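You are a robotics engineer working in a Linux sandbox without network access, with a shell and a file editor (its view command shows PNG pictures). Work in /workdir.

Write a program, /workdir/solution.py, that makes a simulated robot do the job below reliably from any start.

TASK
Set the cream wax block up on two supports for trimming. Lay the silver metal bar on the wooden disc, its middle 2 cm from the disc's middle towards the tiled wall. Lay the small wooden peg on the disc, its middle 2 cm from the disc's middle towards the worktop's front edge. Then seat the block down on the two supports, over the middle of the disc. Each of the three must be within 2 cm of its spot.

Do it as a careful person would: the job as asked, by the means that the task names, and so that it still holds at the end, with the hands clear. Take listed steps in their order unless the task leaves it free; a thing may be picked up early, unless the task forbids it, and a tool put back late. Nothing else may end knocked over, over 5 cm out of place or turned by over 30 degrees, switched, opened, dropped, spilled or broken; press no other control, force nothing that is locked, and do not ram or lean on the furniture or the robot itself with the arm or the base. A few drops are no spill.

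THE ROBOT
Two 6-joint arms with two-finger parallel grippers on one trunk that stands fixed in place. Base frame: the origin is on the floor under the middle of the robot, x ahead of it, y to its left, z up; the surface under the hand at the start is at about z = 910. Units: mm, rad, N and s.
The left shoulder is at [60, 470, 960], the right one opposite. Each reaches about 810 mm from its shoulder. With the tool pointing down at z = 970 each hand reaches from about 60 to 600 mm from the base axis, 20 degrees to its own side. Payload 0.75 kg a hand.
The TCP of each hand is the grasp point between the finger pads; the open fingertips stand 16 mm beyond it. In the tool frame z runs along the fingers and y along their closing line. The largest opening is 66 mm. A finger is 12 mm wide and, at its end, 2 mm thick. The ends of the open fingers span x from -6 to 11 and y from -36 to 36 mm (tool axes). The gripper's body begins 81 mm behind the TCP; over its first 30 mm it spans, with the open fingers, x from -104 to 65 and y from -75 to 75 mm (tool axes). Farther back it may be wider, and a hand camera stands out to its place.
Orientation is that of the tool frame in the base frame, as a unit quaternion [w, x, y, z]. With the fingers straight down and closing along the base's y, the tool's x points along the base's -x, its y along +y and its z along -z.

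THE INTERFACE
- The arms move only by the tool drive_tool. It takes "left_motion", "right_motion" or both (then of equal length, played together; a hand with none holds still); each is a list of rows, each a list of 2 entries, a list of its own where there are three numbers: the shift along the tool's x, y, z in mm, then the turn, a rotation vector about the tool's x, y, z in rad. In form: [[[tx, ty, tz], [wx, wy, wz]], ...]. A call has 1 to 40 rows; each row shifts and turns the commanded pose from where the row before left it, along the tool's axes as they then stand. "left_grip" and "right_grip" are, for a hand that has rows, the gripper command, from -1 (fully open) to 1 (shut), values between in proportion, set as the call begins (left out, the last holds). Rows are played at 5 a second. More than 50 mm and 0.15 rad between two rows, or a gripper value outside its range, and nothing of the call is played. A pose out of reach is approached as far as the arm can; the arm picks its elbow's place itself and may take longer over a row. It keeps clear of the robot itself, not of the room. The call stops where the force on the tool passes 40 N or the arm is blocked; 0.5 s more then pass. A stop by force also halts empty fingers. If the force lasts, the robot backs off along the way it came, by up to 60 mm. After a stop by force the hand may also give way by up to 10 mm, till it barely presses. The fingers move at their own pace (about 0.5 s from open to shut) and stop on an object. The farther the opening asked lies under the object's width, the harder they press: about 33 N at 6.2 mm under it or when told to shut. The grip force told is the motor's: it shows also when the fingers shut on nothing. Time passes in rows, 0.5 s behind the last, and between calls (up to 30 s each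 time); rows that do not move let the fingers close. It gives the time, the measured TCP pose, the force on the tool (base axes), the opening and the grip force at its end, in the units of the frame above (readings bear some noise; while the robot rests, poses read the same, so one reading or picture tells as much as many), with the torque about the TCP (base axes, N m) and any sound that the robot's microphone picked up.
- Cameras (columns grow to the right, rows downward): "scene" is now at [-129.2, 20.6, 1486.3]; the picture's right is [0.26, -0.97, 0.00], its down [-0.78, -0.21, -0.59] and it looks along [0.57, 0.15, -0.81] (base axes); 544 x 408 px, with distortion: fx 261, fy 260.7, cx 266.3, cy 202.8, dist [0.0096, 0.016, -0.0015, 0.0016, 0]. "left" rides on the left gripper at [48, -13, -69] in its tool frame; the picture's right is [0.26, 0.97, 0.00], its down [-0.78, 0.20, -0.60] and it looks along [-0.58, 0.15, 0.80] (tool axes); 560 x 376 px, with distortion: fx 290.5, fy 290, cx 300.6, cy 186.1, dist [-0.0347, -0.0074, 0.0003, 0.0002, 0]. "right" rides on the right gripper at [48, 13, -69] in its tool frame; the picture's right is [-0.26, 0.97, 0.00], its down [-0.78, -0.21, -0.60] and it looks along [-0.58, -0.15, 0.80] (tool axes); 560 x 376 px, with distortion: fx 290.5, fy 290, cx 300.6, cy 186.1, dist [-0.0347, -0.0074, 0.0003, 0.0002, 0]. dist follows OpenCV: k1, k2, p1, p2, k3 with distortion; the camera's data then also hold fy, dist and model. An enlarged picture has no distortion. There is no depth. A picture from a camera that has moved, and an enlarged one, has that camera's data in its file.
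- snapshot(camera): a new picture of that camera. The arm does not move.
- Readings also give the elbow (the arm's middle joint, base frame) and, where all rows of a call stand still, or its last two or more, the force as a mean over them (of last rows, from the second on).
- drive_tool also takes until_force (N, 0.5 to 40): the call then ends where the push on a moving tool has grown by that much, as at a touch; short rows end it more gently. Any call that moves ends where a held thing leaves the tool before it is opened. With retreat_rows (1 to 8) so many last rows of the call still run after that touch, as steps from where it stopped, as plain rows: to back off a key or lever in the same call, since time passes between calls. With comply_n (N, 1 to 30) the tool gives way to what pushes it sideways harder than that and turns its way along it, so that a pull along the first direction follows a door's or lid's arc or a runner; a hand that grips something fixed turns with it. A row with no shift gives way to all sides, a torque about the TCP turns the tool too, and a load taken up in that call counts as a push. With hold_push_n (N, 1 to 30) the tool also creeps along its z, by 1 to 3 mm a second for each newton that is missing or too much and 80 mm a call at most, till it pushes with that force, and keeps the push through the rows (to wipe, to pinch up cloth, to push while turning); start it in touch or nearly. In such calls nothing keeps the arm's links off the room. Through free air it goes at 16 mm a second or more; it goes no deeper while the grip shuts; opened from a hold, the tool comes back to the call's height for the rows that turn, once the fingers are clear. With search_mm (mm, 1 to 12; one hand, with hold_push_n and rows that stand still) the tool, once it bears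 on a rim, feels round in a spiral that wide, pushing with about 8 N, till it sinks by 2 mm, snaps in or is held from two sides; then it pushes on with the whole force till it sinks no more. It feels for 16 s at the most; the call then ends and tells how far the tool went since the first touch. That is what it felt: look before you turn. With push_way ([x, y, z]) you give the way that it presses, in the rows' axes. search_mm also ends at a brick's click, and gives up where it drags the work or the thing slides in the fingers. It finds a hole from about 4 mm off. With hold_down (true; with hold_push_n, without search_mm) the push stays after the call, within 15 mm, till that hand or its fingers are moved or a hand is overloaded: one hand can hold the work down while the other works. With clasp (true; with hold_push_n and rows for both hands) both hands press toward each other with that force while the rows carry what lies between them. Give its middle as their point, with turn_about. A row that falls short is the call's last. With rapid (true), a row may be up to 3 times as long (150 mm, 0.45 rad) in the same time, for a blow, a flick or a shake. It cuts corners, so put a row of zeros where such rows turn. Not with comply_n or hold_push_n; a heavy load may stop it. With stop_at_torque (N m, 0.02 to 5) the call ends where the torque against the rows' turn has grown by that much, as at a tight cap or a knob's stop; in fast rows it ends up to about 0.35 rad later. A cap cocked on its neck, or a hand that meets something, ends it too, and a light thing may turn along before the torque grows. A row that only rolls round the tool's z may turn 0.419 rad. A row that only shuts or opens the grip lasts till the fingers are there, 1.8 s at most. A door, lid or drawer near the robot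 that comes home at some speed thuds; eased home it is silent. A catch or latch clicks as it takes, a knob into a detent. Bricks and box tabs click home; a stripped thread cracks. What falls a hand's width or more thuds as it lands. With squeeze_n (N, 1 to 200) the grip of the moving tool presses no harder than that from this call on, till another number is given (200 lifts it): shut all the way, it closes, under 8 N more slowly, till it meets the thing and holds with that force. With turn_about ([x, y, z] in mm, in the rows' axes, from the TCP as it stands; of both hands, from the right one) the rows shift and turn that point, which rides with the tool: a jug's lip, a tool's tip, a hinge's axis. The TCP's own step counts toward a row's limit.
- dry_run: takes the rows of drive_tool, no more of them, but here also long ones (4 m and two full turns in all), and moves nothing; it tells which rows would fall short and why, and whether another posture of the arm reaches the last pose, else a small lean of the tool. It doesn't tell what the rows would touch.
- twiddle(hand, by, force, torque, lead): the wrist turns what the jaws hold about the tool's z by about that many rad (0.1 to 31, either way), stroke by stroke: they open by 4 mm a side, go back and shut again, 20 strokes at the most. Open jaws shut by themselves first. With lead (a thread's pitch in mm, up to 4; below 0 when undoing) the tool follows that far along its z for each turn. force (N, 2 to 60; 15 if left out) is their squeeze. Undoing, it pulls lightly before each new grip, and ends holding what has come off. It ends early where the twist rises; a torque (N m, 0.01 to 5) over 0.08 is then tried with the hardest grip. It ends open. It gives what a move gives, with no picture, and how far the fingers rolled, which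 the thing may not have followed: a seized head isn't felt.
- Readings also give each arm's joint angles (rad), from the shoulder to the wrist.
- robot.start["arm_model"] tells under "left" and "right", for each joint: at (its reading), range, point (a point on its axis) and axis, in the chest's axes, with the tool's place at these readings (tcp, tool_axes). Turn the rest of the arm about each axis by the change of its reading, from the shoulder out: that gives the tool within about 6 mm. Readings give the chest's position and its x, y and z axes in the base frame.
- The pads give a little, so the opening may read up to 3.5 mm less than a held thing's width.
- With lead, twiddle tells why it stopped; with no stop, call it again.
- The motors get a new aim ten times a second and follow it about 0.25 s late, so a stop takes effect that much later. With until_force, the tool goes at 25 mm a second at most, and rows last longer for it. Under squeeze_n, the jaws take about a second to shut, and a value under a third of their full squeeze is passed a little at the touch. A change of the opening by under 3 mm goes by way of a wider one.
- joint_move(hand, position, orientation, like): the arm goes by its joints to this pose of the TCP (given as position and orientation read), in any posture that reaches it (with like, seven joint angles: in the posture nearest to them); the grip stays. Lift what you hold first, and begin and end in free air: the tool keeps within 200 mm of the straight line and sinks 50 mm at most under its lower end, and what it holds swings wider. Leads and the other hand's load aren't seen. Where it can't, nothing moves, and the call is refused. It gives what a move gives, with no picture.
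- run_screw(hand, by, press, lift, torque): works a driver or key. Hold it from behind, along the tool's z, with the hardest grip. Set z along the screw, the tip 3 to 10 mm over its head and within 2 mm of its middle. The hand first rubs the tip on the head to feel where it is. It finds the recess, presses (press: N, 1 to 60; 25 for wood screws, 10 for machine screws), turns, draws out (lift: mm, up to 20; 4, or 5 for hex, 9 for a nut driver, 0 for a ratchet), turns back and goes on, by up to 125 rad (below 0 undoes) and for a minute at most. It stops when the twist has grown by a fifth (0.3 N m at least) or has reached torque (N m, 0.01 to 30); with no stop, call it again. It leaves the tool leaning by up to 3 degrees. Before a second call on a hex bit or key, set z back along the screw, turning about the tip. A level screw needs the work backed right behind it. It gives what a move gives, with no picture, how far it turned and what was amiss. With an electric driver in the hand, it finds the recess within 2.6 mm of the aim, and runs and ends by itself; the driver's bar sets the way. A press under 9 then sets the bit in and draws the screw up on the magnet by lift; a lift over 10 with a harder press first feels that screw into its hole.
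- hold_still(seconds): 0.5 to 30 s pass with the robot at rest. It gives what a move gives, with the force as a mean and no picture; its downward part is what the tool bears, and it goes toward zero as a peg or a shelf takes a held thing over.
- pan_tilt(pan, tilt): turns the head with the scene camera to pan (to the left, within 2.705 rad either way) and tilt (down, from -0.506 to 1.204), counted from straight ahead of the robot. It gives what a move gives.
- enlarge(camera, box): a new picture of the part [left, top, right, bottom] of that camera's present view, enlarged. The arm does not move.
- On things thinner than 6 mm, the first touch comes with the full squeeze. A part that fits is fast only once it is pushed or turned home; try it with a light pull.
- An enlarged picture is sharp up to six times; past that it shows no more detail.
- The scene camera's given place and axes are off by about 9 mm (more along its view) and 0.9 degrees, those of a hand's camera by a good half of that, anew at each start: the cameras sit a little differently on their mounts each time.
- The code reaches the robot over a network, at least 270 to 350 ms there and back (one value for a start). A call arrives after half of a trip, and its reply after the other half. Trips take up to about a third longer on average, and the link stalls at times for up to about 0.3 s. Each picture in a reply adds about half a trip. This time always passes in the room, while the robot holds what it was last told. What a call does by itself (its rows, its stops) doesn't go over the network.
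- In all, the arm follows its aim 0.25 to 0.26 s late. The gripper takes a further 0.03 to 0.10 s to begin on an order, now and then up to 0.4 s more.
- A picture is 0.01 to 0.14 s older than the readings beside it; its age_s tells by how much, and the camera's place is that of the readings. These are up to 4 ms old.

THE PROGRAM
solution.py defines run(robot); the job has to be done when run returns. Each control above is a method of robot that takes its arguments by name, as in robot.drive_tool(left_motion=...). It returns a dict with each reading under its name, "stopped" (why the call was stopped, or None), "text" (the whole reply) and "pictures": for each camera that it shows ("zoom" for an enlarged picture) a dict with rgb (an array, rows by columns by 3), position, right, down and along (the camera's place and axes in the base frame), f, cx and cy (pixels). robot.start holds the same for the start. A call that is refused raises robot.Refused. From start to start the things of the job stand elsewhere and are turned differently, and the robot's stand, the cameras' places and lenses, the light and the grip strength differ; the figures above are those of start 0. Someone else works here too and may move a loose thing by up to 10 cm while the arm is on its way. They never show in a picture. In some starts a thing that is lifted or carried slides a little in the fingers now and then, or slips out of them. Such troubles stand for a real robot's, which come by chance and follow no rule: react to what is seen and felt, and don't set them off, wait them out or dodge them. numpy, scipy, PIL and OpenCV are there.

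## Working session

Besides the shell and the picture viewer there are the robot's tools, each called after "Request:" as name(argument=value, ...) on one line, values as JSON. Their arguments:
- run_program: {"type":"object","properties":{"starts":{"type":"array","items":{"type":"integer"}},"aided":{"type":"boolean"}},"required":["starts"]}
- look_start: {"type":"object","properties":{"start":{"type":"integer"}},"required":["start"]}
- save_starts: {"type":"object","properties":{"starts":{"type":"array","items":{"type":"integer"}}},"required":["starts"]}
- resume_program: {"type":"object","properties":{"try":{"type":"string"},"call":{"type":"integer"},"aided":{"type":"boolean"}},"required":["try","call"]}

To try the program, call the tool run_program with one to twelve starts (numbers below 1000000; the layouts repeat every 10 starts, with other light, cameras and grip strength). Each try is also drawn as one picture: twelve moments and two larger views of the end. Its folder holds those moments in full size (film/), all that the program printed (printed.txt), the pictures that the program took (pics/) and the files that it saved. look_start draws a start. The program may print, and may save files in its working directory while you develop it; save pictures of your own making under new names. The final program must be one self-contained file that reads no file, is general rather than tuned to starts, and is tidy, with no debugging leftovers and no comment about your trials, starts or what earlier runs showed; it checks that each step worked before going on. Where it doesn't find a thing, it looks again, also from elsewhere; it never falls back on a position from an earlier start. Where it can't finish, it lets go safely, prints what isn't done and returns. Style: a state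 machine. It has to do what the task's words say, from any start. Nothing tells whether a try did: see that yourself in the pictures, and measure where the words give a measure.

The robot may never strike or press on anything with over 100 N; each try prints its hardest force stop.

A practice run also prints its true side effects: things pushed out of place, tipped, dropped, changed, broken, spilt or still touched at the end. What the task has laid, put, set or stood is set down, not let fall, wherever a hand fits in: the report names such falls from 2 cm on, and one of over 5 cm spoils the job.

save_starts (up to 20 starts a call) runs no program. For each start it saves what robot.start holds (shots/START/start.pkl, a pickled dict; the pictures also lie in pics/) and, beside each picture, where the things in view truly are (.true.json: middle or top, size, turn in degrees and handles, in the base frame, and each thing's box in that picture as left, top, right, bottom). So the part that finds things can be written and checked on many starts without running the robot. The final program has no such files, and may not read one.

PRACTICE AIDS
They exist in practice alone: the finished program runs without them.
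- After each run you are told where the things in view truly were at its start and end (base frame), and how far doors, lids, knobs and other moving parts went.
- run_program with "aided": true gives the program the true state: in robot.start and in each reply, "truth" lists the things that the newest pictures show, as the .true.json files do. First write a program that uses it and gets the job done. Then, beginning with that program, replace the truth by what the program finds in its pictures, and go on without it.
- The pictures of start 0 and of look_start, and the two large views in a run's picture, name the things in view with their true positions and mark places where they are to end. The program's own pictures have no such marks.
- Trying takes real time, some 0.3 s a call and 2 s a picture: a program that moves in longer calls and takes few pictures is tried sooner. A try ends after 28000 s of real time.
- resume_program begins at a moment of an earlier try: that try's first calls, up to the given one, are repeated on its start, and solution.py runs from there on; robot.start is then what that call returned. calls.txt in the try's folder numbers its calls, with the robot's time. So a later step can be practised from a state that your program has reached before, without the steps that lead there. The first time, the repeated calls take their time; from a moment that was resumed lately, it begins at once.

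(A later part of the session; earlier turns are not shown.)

Request:
run_program(starts=[70,71,72,73,74,75,76,77,78,79])

```text
start 70: the program ran to its end; ended at 255 s after 104 calls; force stops 0; side effects: none; picture: runs/014_start70/film.png
truly, at the start (base frame, mm): wick centring bar middle [338.0, -49.0, 916.0], turned 90.0 degrees; large wooden lid middle [583.0, 186.0, 917.0], turned 90.0 degrees; plain wooden peg middle [314.0, 182.0, 915.0], turned 180.0 degrees; soy wax block middle [517.0, 289.0, 924.0], turned 180.0 degrees; used pitcher middle [558.0, 506.0, 966.0], turned 110.0 degrees
truly, at the end (base frame, mm): wick centring bar middle [599.0, 184.0, 930.0], turned 96.0 degrees; large wooden lid middle [578.0, 185.0, 917.0], turned 90.0 degrees; plain wooden peg middle [561.0, 181.0, 929.0], turned -173.0 degrees; soy wax block middle [578.0, 181.0, 949.0], turned 97.0 degrees; used pitcher middle [558.0, 506.0, 966.0], turned 110.0 degrees
truly, parts that move: microwave time dial turns from 0 (shut) to 330 (open) degrees: -0 at the start, -0 to -0 on the way, -0 at the end; microwave start button slides from 0 (shut) to 2 (open) mm: -0 at the start, -0 to -0 on the way, -0 at the end; microwave stop button slides from 0 (shut) to 2 (open) mm: -0 at the start, -0 to -0 on the way, -0 at the end; wash-up unit cupboard door turns from 0 (shut) to 94 (open) degrees: 0 at the start, 0 to 0 on the way, 0 at the end
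Looking again: the bar is not where it was.
Looking again: the bar stayed behind.
Done: the block is seated on the bar and the peg.

start 71: the program ran to its end; ended at 179 s after 77 calls; force stops 0; side effects: none; picture: runs/014_start71/film.png
truly, at the start (base frame, mm): wick centring bar middle [443.0, -1.0, 916.0], turned 90.0 degrees; large wooden lid middle [646.0, 212.0, 917.0], turned 90.0 degrees; plain wooden peg middle [461.0, 110.0, 915.0], turned 180.0 degrees; soy wax block middle [483.0, 214.0, 924.0], turned 180.0 degrees
truly, at the end (base frame, mm): wick centring bar middle [664.0, 212.0, 930.0], turned 105.0 degrees; large wooden lid middle [645.0, 212.0, 917.0], turned 90.0 degrees; plain wooden peg middle [627.0, 209.0, 929.0], turned -163.0 degrees; soy wax block middle [637.0, 205.0, 949.0], turned 105.0 degrees; microwave stop button middle [450.0, 694.0, 899.0], slid to -0.0 (shut 0.0, open 2.0); used pitcher middle [671.0, 406.0, 966.0], turned 110.0 degrees
truly, parts that move: microwave time dial turns from 0 (shut) to 330 (open) degrees: -0 at the start, -0 to -0 on the way, -0 at the end; microwave start button slides from 0 (shut) to 2 (open) mm: -0 at the start, -0 to -0 on the way, -0 at the end; microwave stop button slides from 0 (shut) to 2 (open) mm: -0 at the start, -0 to -0 on the way, -0 at the end; wash-up unit cupboard door turns from 0 (shut) to 94 (open) degrees: 0 at the start, 0 to 0 on the way, 0 at the end
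Done: the block is seated on the bar and the peg.

start 72: the program ran to its end; ended at 195 s after 88 calls; force stops 0; side effects: none; picture: runs/014_start72/film.png
truly, at the start (base frame, mm): wick centring bar middle [440.0, 11.0, 918.0], turned 90.0 degrees; large wooden lid middle [599.0, 175.0, 917.0], turned 90.0 degrees; plain wooden peg middle [380.0, 45.0, 915.0], turned 180.0 degrees; soy wax block middle [351.0, 262.0, 924.0], turned 180.0 degrees; mug middle [478.0, -880.0, 957.0], turned 120.0 degrees; used pitcher middle [509.0, 465.0, 966.0], turned 110.0 degrees; washing-up liquid middle [798.0, -720.0, 1022.0], turned -90.0 degrees
truly, at the end (base frame, mm): wick centring bar middle [618.0, 177.0, 930.0], turned 101.0 degrees; large wooden lid middle [594.0, 174.0, 917.0], turned 90.0 degrees; plain wooden peg middle [575.0, 170.0, 929.0], turned -169.0 degrees; soy wax block middle [592.0, 172.0, 949.0], turned 102.0 degrees; used pitcher middle [509.0, 465.0, 966.0], turned 110.0 degrees
Looking again: the block is not where it was.
Done: the block is seated on the bar and the peg.

start 73: the program ran to its end; ended at 178 s after 79 calls; force stops 0; side effects: none; picture: runs/014_start73/film.png
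truly, at the start (base frame, mm): wick centring bar middle [335.0, -64.0, 916.0], turned 90.0 degrees; large wooden lid middle [466.0, 148.0, 917.0], turned 90.0 degrees; plain wooden peg middle [492.0, -21.0, 915.0], turned 180.0 degrees; soy wax block middle [318.0, 317.0, 924.0], turned 180.0 degrees; used pitcher middle [542.0, 406.0, 966.0], turned 110.0 degrees
truly, at the end (base frame, mm): wick centring bar middle [487.0, 147.0, 930.0], turned 91.0 degrees; large wooden lid middle [466.0, 148.0, 917.0], turned 90.0 degrees; plain wooden peg middle [447.0, 144.0, 929.0], turned -178.0 degrees; soy wax block middle [463.0, 148.0, 949.0], turned 91.0 degrees; microwave time dial middle [441.0, 672.0, 1007.0], turned to -0.0 degrees (shut 0.0, open 330.0); used pitcher middle [542.0, 406.0, 966.0], turned 110.0 degrees; microwave stop button middle [450.0, 694.0, 899.0], slid to -0.0 (shut 0.0, open 2.0)
truly, parts that move: microwave time dial turns from 0 (shut) to 330 (open) degrees: -0 at the start, -0 to -0 on the way, -0 at the end; microwave start button slides from 0 (shut) to 2 (open) mm: -0 at the start, -0 to -0 on the way, -0 at the end; microwave stop button slides from 0 (shut) to 2 (open) mm: -0 at the start, -0 to -0 on the way, -0 at the end; wash-up unit cupboard door turns from 0 (shut) to 94 (open) degrees: 0 at the start, 0 to 0 on the way, 0 at the end
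Done: the block is seated on the bar and the peg.

start 74: the program ran to its end; ended at 331 s after 141 calls; force stops 0; side effects: none; picture: runs/014_start74/film.png
truly, at the start (base frame, mm): wick centring bar middle [489.0, -83.0, 918.0], turned 90.0 degrees; large wooden lid middle [593.0, 144.0, 917.0], turned 90.0 degrees; plain wooden peg middle [284.0, 17.0, 915.0], turned 180.0 degrees; soy wax block middle [354.0, 221.0, 924.0], turned -180.0 degrees; used pitcher middle [509.0, 375.0, 966.0], turned 110.0 degrees
truly, at the end (base frame, mm): wick centring bar middle [612.0, 144.0, 930.0], turned 104.0 degrees; large wooden lid middle [591.0, 143.0, 917.0], turned 90.0 degrees; plain wooden peg middle [574.0, 139.0, 929.0], turned -166.0 degrees; soy wax block middle [588.0, 139.0, 949.0], turned 105.0 degrees; used pitcher middle [509.0, 375.0, 966.0], turned 110.0 degrees; microwave start button middle [450.0, 750.0, 899.0], slid to -0.0 (shut 0.0, open 2.0)
truly, parts that move: microwave start button slides from 0 (shut) to 2 (open) mm: -0 at the start, -0 to -0 on the way, -0 at the end; microwave stop button slides from 0 (shut) to 2 (open) mm: -0 at the start, -0 to -0 on the way, -0 at the end; tap spout turns from 0 (shut) to 60 (open) degrees: 0 at the start, 0 to 0 on the way, 0 at the end; wash-up unit cupboard door turns from 0 (shut) to 94 (open) degrees: 0 at the start, 0 to 0 on the way, 0 at the end
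Stopped in 'carry': stopped in row 11 (left hand): the held thing left the tool; the commanded pose is now the measured one
Looking again: the move was cut short.
Stopped in 'carry': stopped in row 16 (left hand): the held thing left the tool; the commanded pose is now the measured one
Looking again: the move was cut short.
Done: the block is seated on the bar and the peg.

start 75: the program ran to its end; ended at 183 s after 79 calls; force stops 0; side effects: none; picture: runs/014_start75/film.png
truly, at the start (base frame, mm): wick centring bar middle [495.0, -185.0, 918.0], turned 90.0 degrees; large wooden lid middle [438.0, 33.0, 917.0], turned 90.0 degrees; plain wooden peg middle [352.0, -131.0, 915.0], turned 180.0 degrees; soy wax block middle [323.0, 57.0, 924.0], turned 180.0 degrees; used pitcher middle [509.0, 298.0, 966.0], turned 110.0 degrees
truly, at the end (base frame, mm): wick centring bar middle [457.0, 35.0, 930.0], turned 90.0 degrees; large wooden lid middle [438.0, 33.0, 917.0], turned 90.0 degrees; plain wooden peg middle [418.0, 33.0, 929.0], turned -179.0 degrees; soy wax block middle [434.0, 33.0, 949.0], turned 91.0 degrees; microwave time dial middle [441.0, 672.0, 1007.0], turned to -0.0 degrees (shut 0.0, open 330.0); used pitcher middle [509.0, 298.0, 966.0], turned 110.0 degrees; microwave stop button middle [450.0, 694.0, 899.0], slid to -0.0 (shut 0.0, open 2.0)
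truly, parts that move: microwave time dial turns from 0 (shut) to 330 (open) degrees: -0 at the start, -0 to -0 on the way, -0 at the end; microwave stop button slides from 0 (shut) to 2 (open) mm: -0 at the start, -0 to -0 on the way, -0 at the end; microwave start button slides from 0 (shut) to 2 (open) mm: -0 at the start, -0 to -0 on the way, -0 at the end; tap spout turns from 0 (shut) to 60 (open) degrees: 0 at the start, 0 to 0 on the way, 0 at the end; tap lever turns from 0 (shut) to 40 (open) degrees: -0 at the start, -0 to -0 on the way, -0 at the end; wash-up unit cupboard door turns from 0 (shut) to 94 (open) degrees: 0 at the start, 0 to 0 on the way, 0 at the end
Done: the block is seated on the bar and the peg.

start 76: the program ran to its end; ended at 224 s after 97 calls; force stops 0; side effects: none; picture: runs/014_start76/film.png
truly, at the start (base frame, mm): wick centring bar middle [375.0, -88.0, 918.0], turned 90.0 degrees; large wooden lid middle [579.0, 127.0, 917.0], turned 90.0 degrees; plain wooden peg middle [302.0, 135.0, 915.0], turned 180.0 degrees; soy wax block middle [452.0, 187.0, 924.0], turned 180.0 degrees; used pitcher middle [509.0, 401.0, 966.0], turned 110.0 degrees
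truly, at the end (base frame, mm): wick centring bar middle [600.0, 129.0, 930.0], turned 100.0 degrees; large wooden lid middle [578.0, 127.0, 917.0], turned 90.0 degrees; plain wooden peg middle [559.0, 125.0, 929.0], turned -170.0 degrees; soy wax block middle [574.0, 125.0, 949.0], turned 100.0 degrees; used pitcher middle [509.0, 401.0, 966.0], turned 110.0 degrees
truly, parts that move: microwave time dial turns from 0 (shut) to 330 (open) degrees: -0 at the start, -0 to -0 on the way, -0 at the end; microwave start button slides from 0 (shut) to 2 (open) mm: -0 at the start, -0 to -0 on the way, -0 at the end; microwave stop button slides from 0 (shut) to 2 (open) mm: -0 at the start, -0 to -0 on the way, -0 at the end
Looking again: the bar stayed behind.
Done: the block is seated on the bar and the peg.

start 77: the program ran to its end; ended at 176 s after 81 calls; force stops 0; side effects: none; picture: runs/014_start77/film.png
truly, at the start (base frame, mm): wick centring bar middle [314.0, -221.0, 916.0], turned 90.0 degrees; large wooden lid middle [572.0, -151.0, 917.0], turned 90.0 degrees; plain wooden peg middle [466.0, -182.0, 915.0], turned 180.0 degrees; soy wax block middle [317.0, -27.0, 924.0], turned -180.0 degrees; microwave time dial middle [441.0, 472.0, 1007.0], turned to -0.0 degrees (shut 0.0, open 330.0); microwave start button middle [450.0, 450.0, 899.0], slid to -0.0 (shut 0.0, open 2.0); microwave stop button middle [450.0, 494.0, 899.0], slid to -0.0 (shut 0.0, open 2.0); microwave door middle [466.0, 716.0, 1001.0], turned to 0.0 degrees (shut 0.0, open 100.0); used pitcher middle [509.0, 239.0, 966.0], turned 110.0 degrees
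truly, at the end (base frame, mm): wick centring bar middle [588.0, -151.0, 930.0], turned 85.0 degrees; large wooden lid middle [569.0, -151.0, 917.0], turned 90.0 degrees; plain wooden peg middle [551.0, -148.0, 929.0], turned 175.0 degrees; soy wax block middle [563.0, -149.0, 949.0], turned -95.0 degrees; microwave time dial middle [441.0, 472.0, 1007.0], turned to -0.0 degrees (shut 0.0, open 330.0); microwave start button middle [450.0, 450.0, 899.0], slid to -0.0 (shut 0.0, open 2.0); microwave stop button middle [450.0, 494.0, 899.0], slid to -0.0 (shut 0.0, open 2.0); microwave door middle [466.0, 716.0, 1001.0], turned to 0.0 degrees (shut 0.0, open 100.0); used pitcher middle [509.0, 239.0, 966.0], turned 110.0 degrees
truly, parts that move: microwave time dial turns from 0 (shut) to 330 (open) degrees: -0 at the start, -0 to -0 on the way, -0 at the end; microwave start button slides from 0 (shut) to 2 (open) mm: -0 at the start, -0 to -0 on the way, -0 at the end; microwave stop button slides from 0 (shut) to 2 (open) mm: -0 at the start, -0 to -0 on the way, -0 at the end; microwave door turns from 0 (shut) to 100 (open) degrees: 0 at the start, 0 to 0 on the way, 0 at the end; wash-up unit cupboard door turns from 0 (shut) to 94 (open) degrees: 0 at the start, 0 to 0 on the way, 0 at the end
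Done: the block is seated on the bar and the peg.

start 78: the program ran to its end; ended at 203 s after 94 calls; force stops 0; side effects: none; picture: runs/014_start78/film.png
truly, at the start (base frame, mm): wick centring bar middle [390.0, -58.0, 916.0], turned 90.0 degrees; large wooden lid middle [516.0, 117.0, 917.0], turned 90.0 degrees; plain wooden peg middle [391.0, 207.0, 915.0], turned -180.0 degrees; soy wax block middle [464.0, 283.0, 924.0], turned -180.0 degrees; used pitcher middle [508.0, 469.0, 966.0], turned 110.0 degrees; microwave time dial middle [440.0, 672.0, 1007.0], turned to -0.0 degrees (shut 0.0, open 330.0)
truly, at the end (base frame, mm): wick centring bar middle [535.0, 118.0, 930.0], turned 95.0 degrees; large wooden lid middle [516.0, 117.0, 917.0], turned 90.0 degrees; plain wooden peg middle [496.0, 116.0, 929.0], turned -175.0 degrees; soy wax block middle [511.0, 115.0, 949.0], turned 95.0 degrees; used pitcher middle [508.0, 469.0, 966.0], turned 110.0 degrees; microwave time dial middle [440.0, 672.0, 1007.0], turned to -0.0 degrees (shut 0.0, open 330.0); microwave stop button middle [449.0, 694.0, 899.0], slid to -0.0 (shut 0.0, open 2.0)
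truly, parts that move: microwave time dial turns from 0 (shut) to 330 (open) degrees: -0 at the start, -0 to -0 on the way, -0 at the end; microwave start button slides from 0 (shut) to 2 (open) mm: -0 at the start, -0 to -0 on the way, -0 at the end; microwave stop button slides from 0 (shut) to 2 (open) mm: -0 at the start, -0 to -0 on the way, -0 at the end; wash-up unit cupboard door turns from 0 (shut) to 94 (open) degrees: 0 at the start, 0 to 0 on the way, 0 at the end
Stopped in 'lift': stopped in row 5 (left hand): the held thing left the tool; the commanded pose is now the measured one
Looking again: the move was cut short.
Done: the block is seated on the bar and the peg.

start 79: the program ran to its end; ended at 180 s after 77 calls; force stops 0; side effects: none; picture: runs/014_start79/film.png
truly, at the start (base frame, mm): wick centring bar middle [558.0, -105.0, 916.0], turned 90.0 degrees; large wooden lid middle [482.0, 48.0, 917.0], turned 90.0 degrees; plain wooden peg middle [434.0, -135.0, 915.0], turned -180.0 degrees; soy wax block middle [515.0, 203.0, 924.0], turned -180.0 degrees; used pitcher middle [606.0, 356.0, 966.0], turned 110.0 degrees
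truly, at the end (base frame, mm): wick centring bar middle [498.0, 52.0, 930.0], turned 95.0 degrees; large wooden lid middle [479.0, 48.0, 917.0], turned 90.0 degrees; plain wooden peg middle [459.0, 50.0, 929.0], turned -176.0 degrees; soy wax block middle [476.0, 50.0, 949.0], turned 95.0 degrees; microwave start button middle [449.0, 600.0, 899.0], slid to -0.0 (shut 0.0, open 2.0); used pitcher middle [606.0, 356.0, 966.0], turned 110.0 degrees
truly, parts that move: microwave start button slides from 0 (shut) to 2 (open) mm: -0 at the start, -0 to -0 on the way, -0 at the end; microwave stop button slides from 0 (shut) to 2 (open) mm: -0 at the start, -0 to -0 on the way, -0 at the end; microwave time dial turns from 0 (shut) to 330 (open) degrees: -0 at the start, -0 to -0 on the way, -0 at the end
Done: the block is seated on the bar and the peg.
```

```bash
cd /workdir && ls runs/014_start70 runs/014_start70/pics | head -80; sed -n 1,60p runs/014_start76/calls.txt | cut -c1-260
```

```text
runs/014_start70:
calls.txt
film
film.png
pics
printed.txt
solution.py

runs/014_start70/pics:
000_left.json
000_left.png
000_right.json
000_right.png
000_scene.json
000_scene.png
005_scene.json
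005_scene.png
006_zoom.json
006_zoom.png
007_zoom.json
007_zoom.png
008_zoom.json
008_zoom.png
009_zoom.json
009_zoom.png
010_zoom.json
010_zoom.png
011_zoom.json
011_zoom.png
015_left.json
015_left.png
020_right.json
020_right.png
025_zoom.json
025_zoom.png
026_left.json
026_left.png
029_zoom.json
029_zoom.png
030_zoom.json
030_zoom.png
031_zoom.json
031_zoom.png
032_zoom.json
032_zoom.png
033_zoom.json
033_zoom.png
034_zoom.json
034_zoom.png
037_zoom.json
037_zoom.png
038_left.json
038_left.png
040_left.json
040_left.png
049_zoom.json
049_zoom.png
050_zoom.json
050_zoom.png
052_zoom.json
052_zoom.png
053_zoom.json
053_zoom.png
054_zoom.json
054_zoom.png
055_zoom.json
055_zoom.png
058_zoom.json
058_zoom.png
059_left.json
059_left.png
061_left.json
061_left.png
069_left.json
069_left.png
070_zoom.json
070_zoom.png
078_zoom.json
078_zoom.png
081_zoom.json
1 2.7 s drive_tool
2 6.8 s drive_tool
3 8.3 s pan_tilt
4 8.6 s snapshot
5 9.1 s enlarge
6 9.7 s enlarge
7 10.2 s enlarge
8 10.7 s enlarge
9 11.2 s enlarge
10 11.6 s enlarge
11 16.1 s drive_tool
12 17.5 s hold_still
13 17.8 s snapshot
14 22.5 s drive_tool
15 26.0 s drive_tool
16 27.3 s hold_still
17 27.6 s snapshot
18 32.4 s drive_tool
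19 67.7 s drive_tool
20 68.0 s enlarge
21 68.5 s snapshot
22 71.7 s drive_tool
23 72.0 s snapshot
24 74.8 s drive_tool
25 76.2 s drive_tool
26 78.2 s drive_tool
27 79.9 s drive_tool
28 81.3 s drive_tool
29 86.8 s drive_tool
30 87.1 s enlarge
31 87.6 s enlarge
32 88.1 s enlarge
33 88.5 s enlarge
34 89.0 s enlarge
35 89.6 s enlarge
36 111.9 s drive_tool
37 112.2 s enlarge
38 112.7 s snapshot
39 115.6 s drive_tool
40 116.0 s snapshot
41 118.7 s drive_tool
42 120.1 s drive_tool
43 121.9 s drive_tool
44 123.6 s drive_tool
45 128.6 s drive_tool
46 129.0 s snapshot
47 130.1 s enlarge
48 131.9 s drive_tool
49 133.1 s drive_tool
50 135.1 s drive_tool
51 136.3 s drive_tool
52 137.6 s drive_tool
53 139.0 s drive_tool
54 140.8 s drive_tool
55 146.3 s drive_tool
56 146.7 s enlarge
57 152.3 s drive_tool
58 152.6 s enlarge
59 153.0 s snapshot
60 156.2 s drive_tool
```

View /workdir/runs/014_start76/film.png

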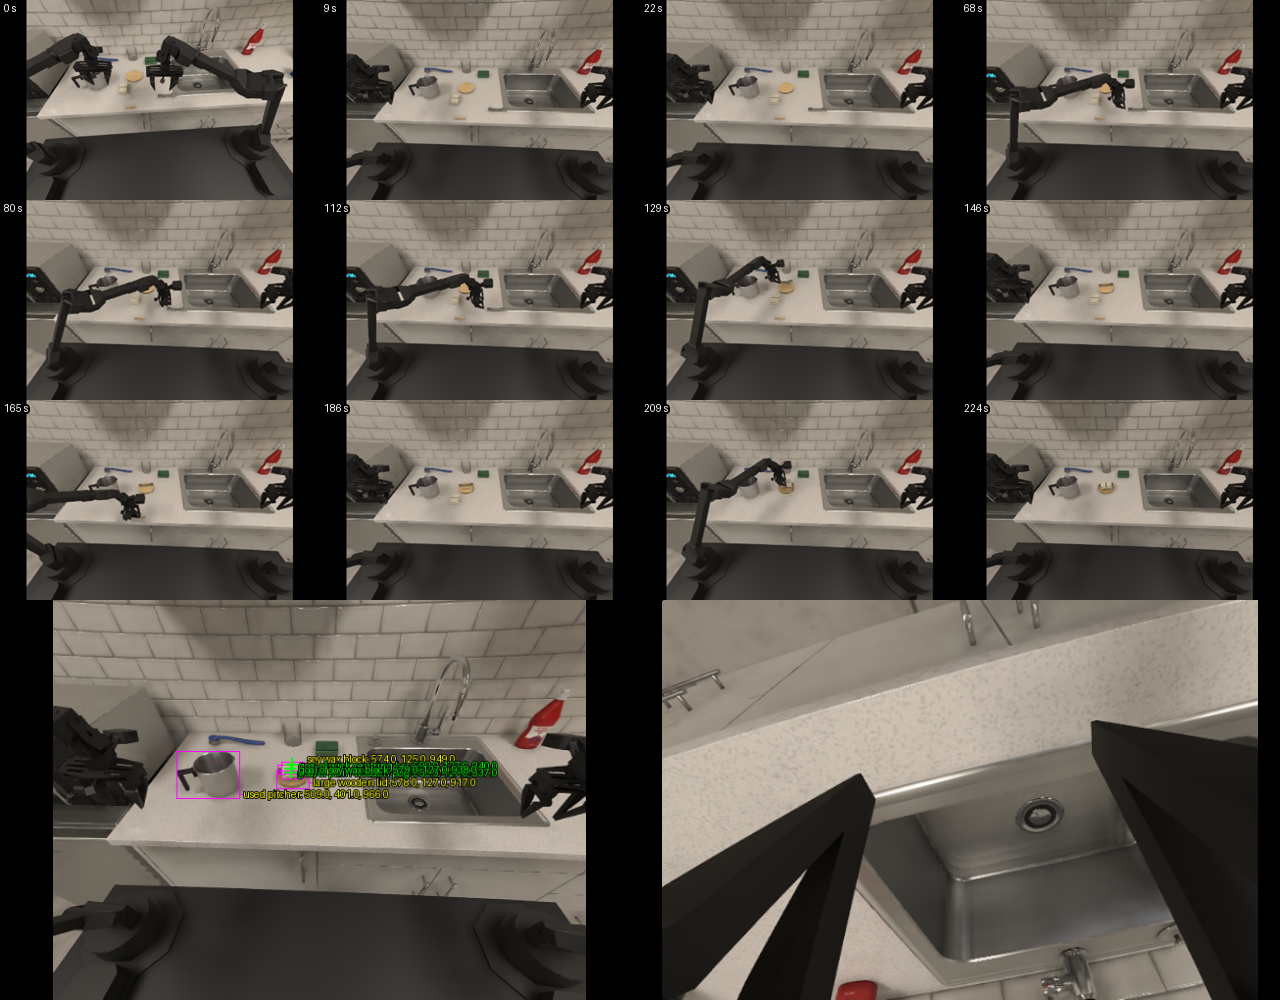

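```bash
cd /workdir && cp solution.py final_v5.py && cat > solution.py <<'E'
def run(robot):
    print(robot.start.get("text","")[:900])
    robot.snapshot(camera="left")
    robot.enlarge(camera="scene", box=[230,160,370,265])
    print(robot.hold_still(seconds=0.5)["left_width"])
E
sed -n 20,50p runs/014_start70/calls.txt | tr '\n' ';'
```

```text
20 68.5 s enlarge;21 69.0 s snapshot;22 75.2 s drive_tool;23 75.6 s enlarge;24 76.1 s enlarge;25 76.7 s enlarge;26 77.3 s enlarge;27 77.9 s enlarge;28 78.4 s enlarge;29 98.4 s drive_tool;30 98.7 s enlarge;31 99.2 s snapshot;32 102.4 s drive_tool;33 102.8 s snapshot;34 105.4 s drive_tool;35 106.8 s drive_tool;36 108.8 s drive_tool;37 110.5 s drive_tool;38 112.0 s drive_tool;39 117.5 s drive_tool;40 117.8 s enlarge;41 118.4 s enlarge;42 119.0 s enlarge;43 119.5 s enlarge;44 120.1 s enlarge;45 120.7 s enlarge;46 140.1 s drive_tool;47 140.5 s enlarge;48 141.0 s snapshot;49 144.2 s drive_tool;50 144.5 s snapshot;
```

Request:
resume_program(try="014_start76", call=28, aided=true)

```text
start 76: the program ran to its end; ended at 84 s after 3 calls; force stops 0; side effects: none; picture: runs/015_start76/film.png
truly, at the start (base frame, mm): wick centring bar middle [375.0, -88.0, 918.0], turned 90.0 degrees; large wooden lid middle [579.0, 127.0, 917.0], turned 90.0 degrees; plain wooden peg middle [302.0, 135.0, 915.0], turned 180.0 degrees; soy wax block middle [452.0, 187.0, 924.0], turned 180.0 degrees; used pitcher middle [509.0, 401.0, 966.0], turned 110.0 degrees
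truly, at the end (base frame, mm): wick centring bar middle [375.0, -80.0, 918.0], turned 91.0 degrees; large wooden lid middle [579.0, 127.0, 917.0], turned 90.0 degrees; plain wooden peg middle [302.0, 135.0, 915.0], turned 180.0 degrees; soy wax block middle [452.0, 187.0, 924.0], turned 180.0 degrees; sponge middle [750.0, 0.0, 926.0]
truly, parts that move: microwave time dial turns from 0 (shut) to 330 (open) degrees: -0 at the start, -0 to -0 on the way, -0 at the end; microwave start button slides from 0 (shut) to 2 (open) mm: -0 at the start, -0 to -0 on the way, -0 at the end; microwave stop button slides from 0 (shut) to 2 (open) mm: -0 at the start, -0 to -0 on the way, -0 at the end
time_s: 81.3
left_position: [376.3, -39.1, 978.3]
left_orientation: [0.191, 0.675, 0.692, -0.171]
left_contact_force: [8.4, -11.9, -1.3]
left_mean force: [7.36, -9.84, -2.24]
left_ft_torque: [0.28, 0.25, -0.1]
left_width: 32.0
left_grip_force: 0.2
left_joint angles: [0.925, 0.585, 0.0, 1.072, 0.316, 1.063, -0.719]
left_elbow: [190.0, 297.8, 1176.9]
right_position: [255.6, -461.5, 1095.7]
right_orientation: [0.001, 0.0, 1.0, 0.008]
right_contact_force: [2.7, 0.3, -0.1]
right_mean force: [2.31, 0.25, 0.28]
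right_ft_torque: [-0.02, 0.01, -0.05]
right_width: 66.0
right_grip_force: 0.0
right_joint angles: [0.026, -0.532, 0.0, 1.948, 0.016, 1.724, 0.028]
right_elbow: [-40.9, -472.8, 1248.9]
left joints allow a turn about the tool's z of: [2.269, -3.665]
chest position: [-0.1, -0.1, 959.8]
chest axes: [[1.0, 0.0, 0.0], [0.0, 1.0, 0.0], [0.0, 0.0, 1.0]]
head pan, tilt: [0.052, 0.799]
32.0
```

```bash
cd /workdir && cat > solution.py <<'E'
def run(robot):
    print("\n".join(l for l in robot.start.get("text","").split("\n") if not l.startswith(("right","chest","head"))))
    robot.snapshot(camera="left")
    robot.enlarge(camera="scene", box=[230,160,370,265])
    print(robot.hold_still(seconds=0.5)["left_width"])
E
```

```text
(no output)
```

Request:
resume_program(try="014_start76", call=25, aided=true)

```text
start 76: the program ran to its end; ended at 79 s after 3 calls; force stops 0; side effects: demo bar is still touched; picture: runs/016_start76/film.png
truly, at the start (base frame, mm): wick centring bar middle [375.0, -88.0, 918.0], turned 90.0 degrees; large wooden lid middle [579.0, 127.0, 917.0], turned 90.0 degrees; plain wooden peg middle [302.0, 135.0, 915.0], turned 180.0 degrees; soy wax block middle [452.0, 187.0, 924.0], turned 180.0 degrees; used pitcher middle [509.0, 401.0, 966.0], turned 110.0 degrees
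truly, at the end (base frame, mm): wick centring bar middle [374.0, -88.0, 918.0], turned 90.0 degrees; large wooden lid middle [579.0, 127.0, 917.0], turned 90.0 degrees; plain wooden peg middle [302.0, 135.0, 915.0], turned 180.0 degrees; soy wax block middle [452.0, 187.0, 924.0], turned 180.0 degrees; sponge middle [750.0, 0.0, 926.0]
truly, parts that move: microwave time dial turns from 0 (shut) to 330 (open) degrees: -0 at the start, -0 to -0 on the way, -0 at the end; microwave start button slides from 0 (shut) to 2 (open) mm: -0 at the start, -0 to -0 on the way, -0 at the end; microwave stop button slides from 0 (shut) to 2 (open) mm: -0 at the start, -0 to -0 on the way, -0 at the end
time_s: 76.2
left_position: [376.1, -40.4, 933.2]
left_orientation: [0.192, 0.673, 0.692, -0.175]
left_contact_force: [2.8, -4.9, 7.7]
left_mean force: [3.05, -4.65, 7.76]
left_ft_torque: [0.39, 0.25, -0.16]
left_width: 21.2
left_grip_force: 32.2
left_joint angles: [0.925, 0.613, 0.0, 1.176, 0.353, 0.932, -0.77]
left_elbow: [193.0, 292.8, 1170.9]
left joints allow a turn about the tool's z of: [2.269, -3.84]
21.2
```

Request:
resume_program(try="014_start76", call=26, aided=true)

```text
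start 76: the program ran to its end; ended at 81 s after 3 calls; force stops 0; side effects: demo bar is still touched; picture: runs/017_start76/film.png
truly, at the start (base frame, mm): wick centring bar middle [375.0, -88.0, 918.0], turned 90.0 degrees; large wooden lid middle [579.0, 127.0, 917.0], turned 90.0 degrees; plain wooden peg middle [302.0, 135.0, 915.0], turned 180.0 degrees; soy wax block middle [452.0, 187.0, 924.0], turned 180.0 degrees; used pitcher middle [509.0, 401.0, 966.0], turned 110.0 degrees
truly, at the end (base frame, mm): wick centring bar middle [374.0, -87.0, 929.0], turned 90.0 degrees; large wooden lid middle [579.0, 127.0, 917.0], turned 90.0 degrees; plain wooden peg middle [302.0, 135.0, 915.0], turned 180.0 degrees; soy wax block middle [452.0, 187.0, 924.0], turned 180.0 degrees; sponge middle [750.0, 0.0, 926.0]
time_s: 78.2
left_position: [376.0, -39.9, 942.8]
left_orientation: [0.198, 0.675, 0.689, -0.175]
left_contact_force: [8.7, -13.6, -3.4]
left_ft_torque: [0.07, -0.12, 0.03]
left_width: 21.2
left_grip_force: 32.9
left_joint angles: [0.923, 0.597, 0.0, 1.176, 0.349, 0.937, -0.771]
left_elbow: [191.0, 295.9, 1174.7]
left joints allow a turn about the tool's z of: [2.269, -3.84]
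21.2
```

Request:
resume_program(try="014_start76", call=27, aided=true)

```text
start 76: the program ran to its end; ended at 82 s after 3 calls; force stops 0; side effects: demo bar is still touched; picture: runs/018_start76/film.png
truly, at the start (base frame, mm): wick centring bar middle [375.0, -88.0, 918.0], turned 90.0 degrees; large wooden lid middle [579.0, 127.0, 917.0], turned 90.0 degrees; plain wooden peg middle [302.0, 135.0, 915.0], turned 180.0 degrees; soy wax block middle [452.0, 187.0, 924.0], turned 180.0 degrees; used pitcher middle [509.0, 401.0, 966.0], turned 110.0 degrees
truly, at the end (base frame, mm): wick centring bar middle [375.0, -86.0, 962.0], turned 91.0 degrees; large wooden lid middle [579.0, 127.0, 917.0], turned 90.0 degrees; plain wooden peg middle [302.0, 135.0, 915.0], turned 180.0 degrees; soy wax block middle [452.0, 187.0, 924.0], turned 180.0 degrees; sponge middle [750.0, 0.0, 926.0]
time_s: 79.9
left_position: [376.0, -38.8, 975.5]
left_orientation: [0.187, 0.676, 0.692, -0.171]
left_contact_force: [-3.1, 3.1, -9.5]
left_ft_torque: [-0.31, -0.21, 0.1]
left_width: 21.2
left_grip_force: 32.9
left_joint angles: [0.925, 0.588, 0.0, 1.073, 0.316, 1.063, -0.719]
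left_elbow: [190.0, 297.9, 1176.7]
left joints allow a turn about the tool's z of: [2.269, -3.665]
21.2
```

```bash
cd /workdir && cp final_v5.py solution.py; ls runs/014_start76/film runs/018_start76/film runs/018_start76/pics runs/014_start70/film; python3 - <<'E'
import cv2,glob
for f in sorted(glob.glob('/workdir/runs/014_start76/film/*.png')): print(f,cv2.imread(f).shape)
E
```

```text
runs/014_start70/film:
00_0s.png
01_8s.png
02_23s.png
03_68s.png
04_98s.png
05_112s.png
06_149s.png
07_168s.png
08_191s.png
09_214s.png
10_239s.png
11_255s.png

runs/014_start76/film:
00_0s.png
01_9s.png
02_22s.png
03_68s.png
04_80s.png
05_112s.png
06_129s.png
07_146s.png
08_165s.png
09_186s.png
10_209s.png
11_224s.png

runs/018_start76/film:
00_75s.png
01_75s.png
02_75s.png
03_80s.png
04_80s.png
05_80s.png
06_80s.png
07_80s.png
08_80s.png
09_82s.png
10_82s.png
11_82s.png

runs/018_start76/pics:
037_left.json
037_left.png
038_zoom.json
038_zoom.png
/workdir/runs/014_start76/film/00_0s.png (400, 640, 3)
/workdir/runs/014_start76/film/01_9s.png (400, 640, 3)
/workdir/runs/014_start76/film/02_22s.png (400, 640, 3)
/workdir/runs/014_start76/film/03_68s.png (400, 640, 3)
/workdir/runs/014_start76/film/04_80s.png (400, 640, 3)
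/workdir/runs/014_start76/film/05_112s.png (400, 640, 3)
/workdir/runs/014_start76/film/06_129s.png (400, 640, 3)
/workdir/runs/014_start76/film/07_146s.png (400, 640, 3)
/workdir/runs/014_start76/film/08_165s.png (400, 640, 3)
/workdir/runs/014_start76/film/09_186s.png (400, 640, 3)
/workdir/runs/014_start76/film/10_209s.png (400, 640, 3)
/workdir/runs/014_start76/film/11_224s.png (400, 640, 3)
```

```bash
cd /workdir && python3 - <<'E'
import cv2,numpy as np
fs=['014_start76/film/04_80s.png','018_start76/film/03_80s.png','014_start70/film/04_98s.png','014_start70/film/05_112s.png']
ims=[]
for f in fs:
    im=cv2.imread('runs/'+f)[160:250,290:420]
    im=cv2.resize(im,None,fx=5,fy=5,interpolation=cv2.INTER_CUBIC);cv2.putText(im,f,(5,20),0,.6,(0,0,255),2);ims.append(im)
cv2.imwrite('pics/m.png',np.vstack([np.hstack(ims[:2]),np.hstack(ims[2:])]))
E
```

```text
(no output)
```

View /workdir/pics/m.png

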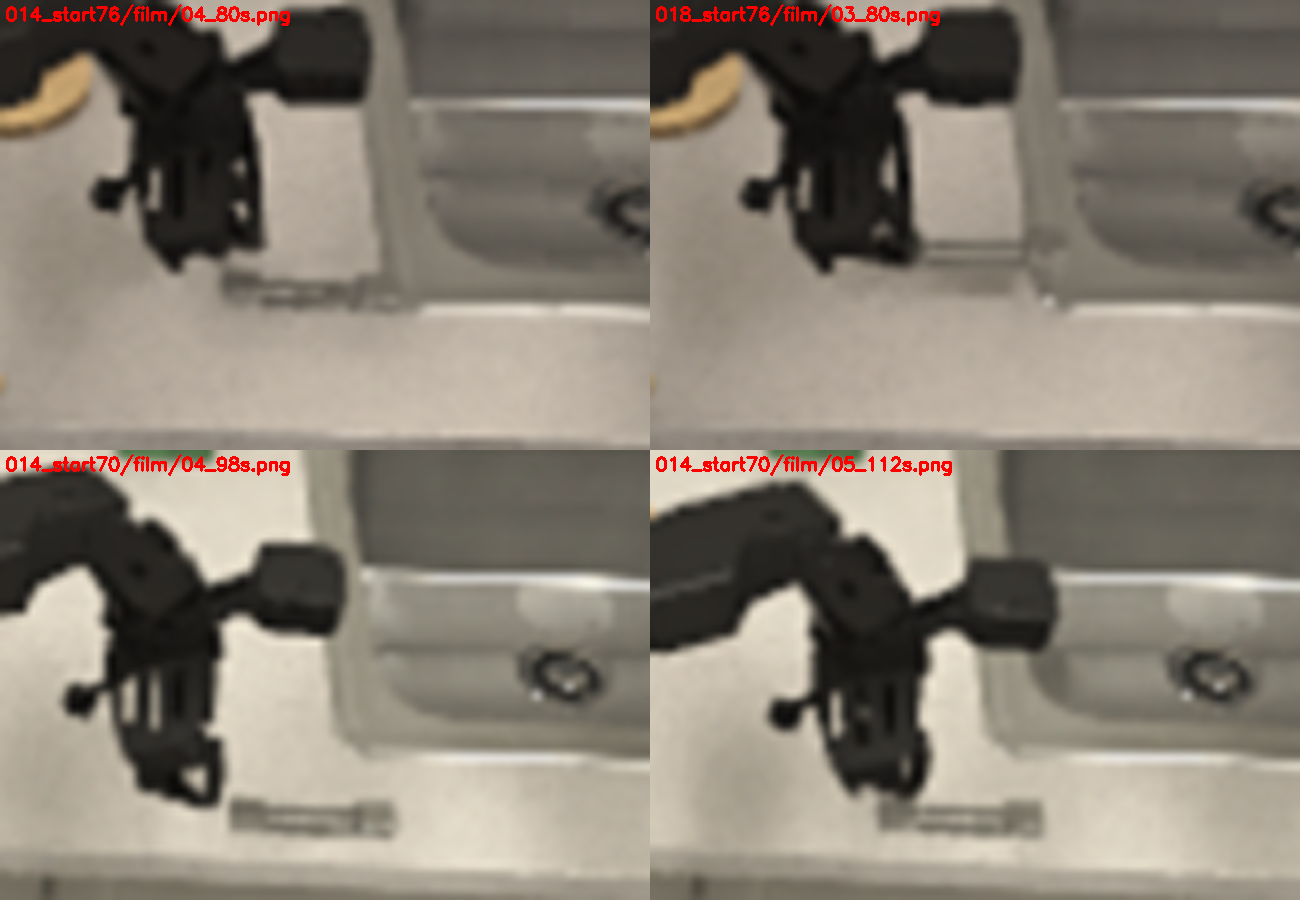

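```bash
cd /workdir && python3 - <<'E'
import pickle,glob,cv2,numpy as np,os
log=pickle.load(open('runs/012_start52/log.pkl','rb'))
for n,k,r in log:
    if n in('snapshot','enlarge'): print(n,list(r),r['text'][:300]);
    if n=='enlarge':break
ims=[]
for run in('014_start70','014_start74','014_start78'):
    fs=sorted(glob.glob('runs/%s/pics/*.png'%run));nums=[int(os.path.basename(f)[:3]) for f in fs]
    i=0
    while i<len(fs)-5:
        if all('zoom' in f for f in fs[i:i+6]) and nums[i+5]-nums[i]==5:
            im=cv2.imread(fs[i+1]);im=cv2.resize(im,(440,330));cv2.putText(im,run[-2:]+' '+os.path.basename(fs[i+1]),(5,20),0,.6,(0,0,255),2);ims.append(im);i+=6
        else:i+=1
while len(ims)%3:ims.append(ims[0]*0)
cv2.imwrite('pics/m.png',np.vstack([np.hstack(ims[i:i+3]) for i in range(0,len(ims),3)]))
E
```

```text
snapshot ['stopped', 'text', 'taken', 'pictures'] taken
enlarge ['stopped', 'text', '3.05 times; it has an f, cx and cy of its own', 'pictures'] 3.05 times; it has an f, cx and cy of its own
```

View /workdir/pics/m.png

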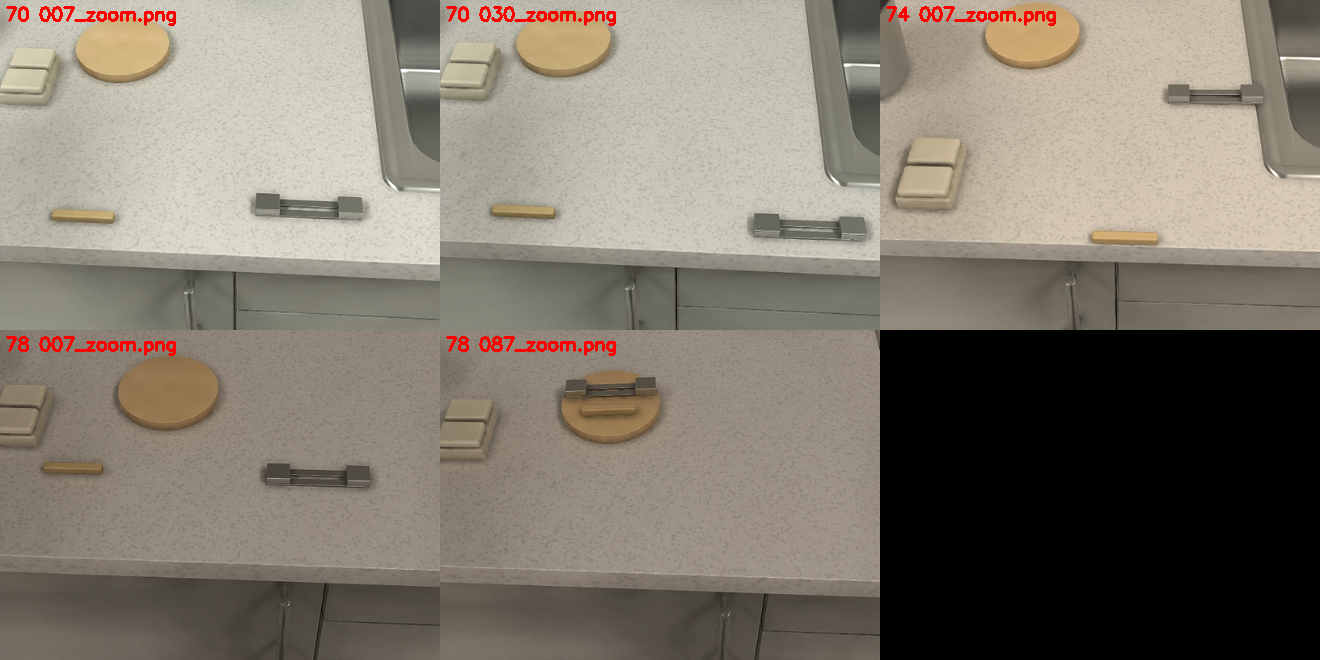

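```bash
cd /workdir && ls runs/014_start74/pics/*.png | xargs -n1 basename | tr '\n' ' '; echo; awk '{printf "%s:%s ", $1, substr($4,1,2)}' runs/014_start74/calls.txt
```

```text
000_left.png 000_right.png 000_scene.png 005_scene.png 006_zoom.png 007_zoom.png 008_zoom.png 009_zoom.png 010_zoom.png 011_zoom.png 015_left.png 020_right.png 025_zoom.png 026_right.png 028_right.png 037_right.png 038_zoom.png 049_zoom.png 052_zoom.png 053_left.png 055_left.png 065_zoom.png 066_zoom.png 068_zoom.png 069_zoom.png 070_zoom.png 071_zoom.png 074_zoom.png 075_left.png 077_left.png 089_zoom.png 090_zoom.png 091_zoom.png 092_zoom.png 093_zoom.png 095_zoom.png 098_zoom.png 099_left.png 101_left.png 109_left.png 110_zoom.png 119_zoom.png 122_zoom.png 123_left.png 125_left.png 133_left.png 134_zoom.png 142_zoom.png 144_zoom.png 145_left.png 147_left.png 154_left.png 155_zoom.png 167_zoom.png 
1:dr 2:dr 3:pa 4:sn 5:en 6:en 7:en 8:en 9:en 10:en 11:dr 12:ho 13:sn 14:dr 15:dr 16:ho 17:sn 18:dr 19:dr 20:en 21:sn 22:dr 23:sn 24:dr 25:dr 26:dr 27:dr 28:dr 29:dr 30:sn 31:en 32:dr 33:dr 34:dr 35:dr 36:dr 37:dr 38:dr 39:en 40:dr 41:en 42:sn 43:dr 44:sn 45:dr 46:dr 47:dr 48:dr 49:dr 50:dr 51:dr 52:en 53:en 54:en 55:en 56:en 57:en 58:dr 59:en 60:sn 61:dr 62:sn 63:dr 64:dr 65:dr 66:dr 67:dr 68:dr 69:dr 70:dr 71:dr 72:en 73:en 74:en 75:en 76:en 77:en 78:dr 79:en 80:sn 81:dr 82:sn 83:dr 84:dr 85:dr 86:dr 87:dr 88:dr 89:sn 90:en 91:dr 92:dr 93:dr 94:dr 95:dr 96:dr 97:dr 98:en 99:dr 100:en 101:sn 102:dr 103:sn 104:dr 105:dr 106:dr 107:dr 108:dr 109:dr 110:sn 111:en 112:dr 113:dr 114:dr 115:dr 116:dr 117:dr 118:en 119:dr 120:en 121:sn 122:dr 123:sn 124:dr 125:dr 126:dr 127:dr 128:dr 129:sn 130:en 131:dr 132:dr 133:dr 134:dr 135:dr 136:dr 137:dr 138:dr 139:dr 140:dr 141:en 
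```

```bash
cd /workdir && cat > dev/mp.py <<'E'
import sys,cv2,numpy as np,glob
run=sys.argv[1];ims=[]
for n in sys.argv[2:]:
    if '_start' in n: run=n;continue
    f=sorted(glob.glob('/workdir/runs/%s/pics/%s*.png'%(run,'' if n=='last' else '%03d'%int(n))))[-1]
    im=cv2.resize(cv2.imread(f),(440,330));cv2.putText(im,run[4:]+' '+f.split('/')[-1],(5,20),0,.6,(0,0,255),2);ims.append(im)
while len(ims)%3:ims.append(ims[0]*0)
cv2.imwrite('/workdir/pics/m.png',np.vstack([np.hstack(ims[i:i+3]) for i in range(0,len(ims),3)]))
E
python3 dev/mp.py 014_start74 52 66 90 119 142 167
```

```text
(no output)
```

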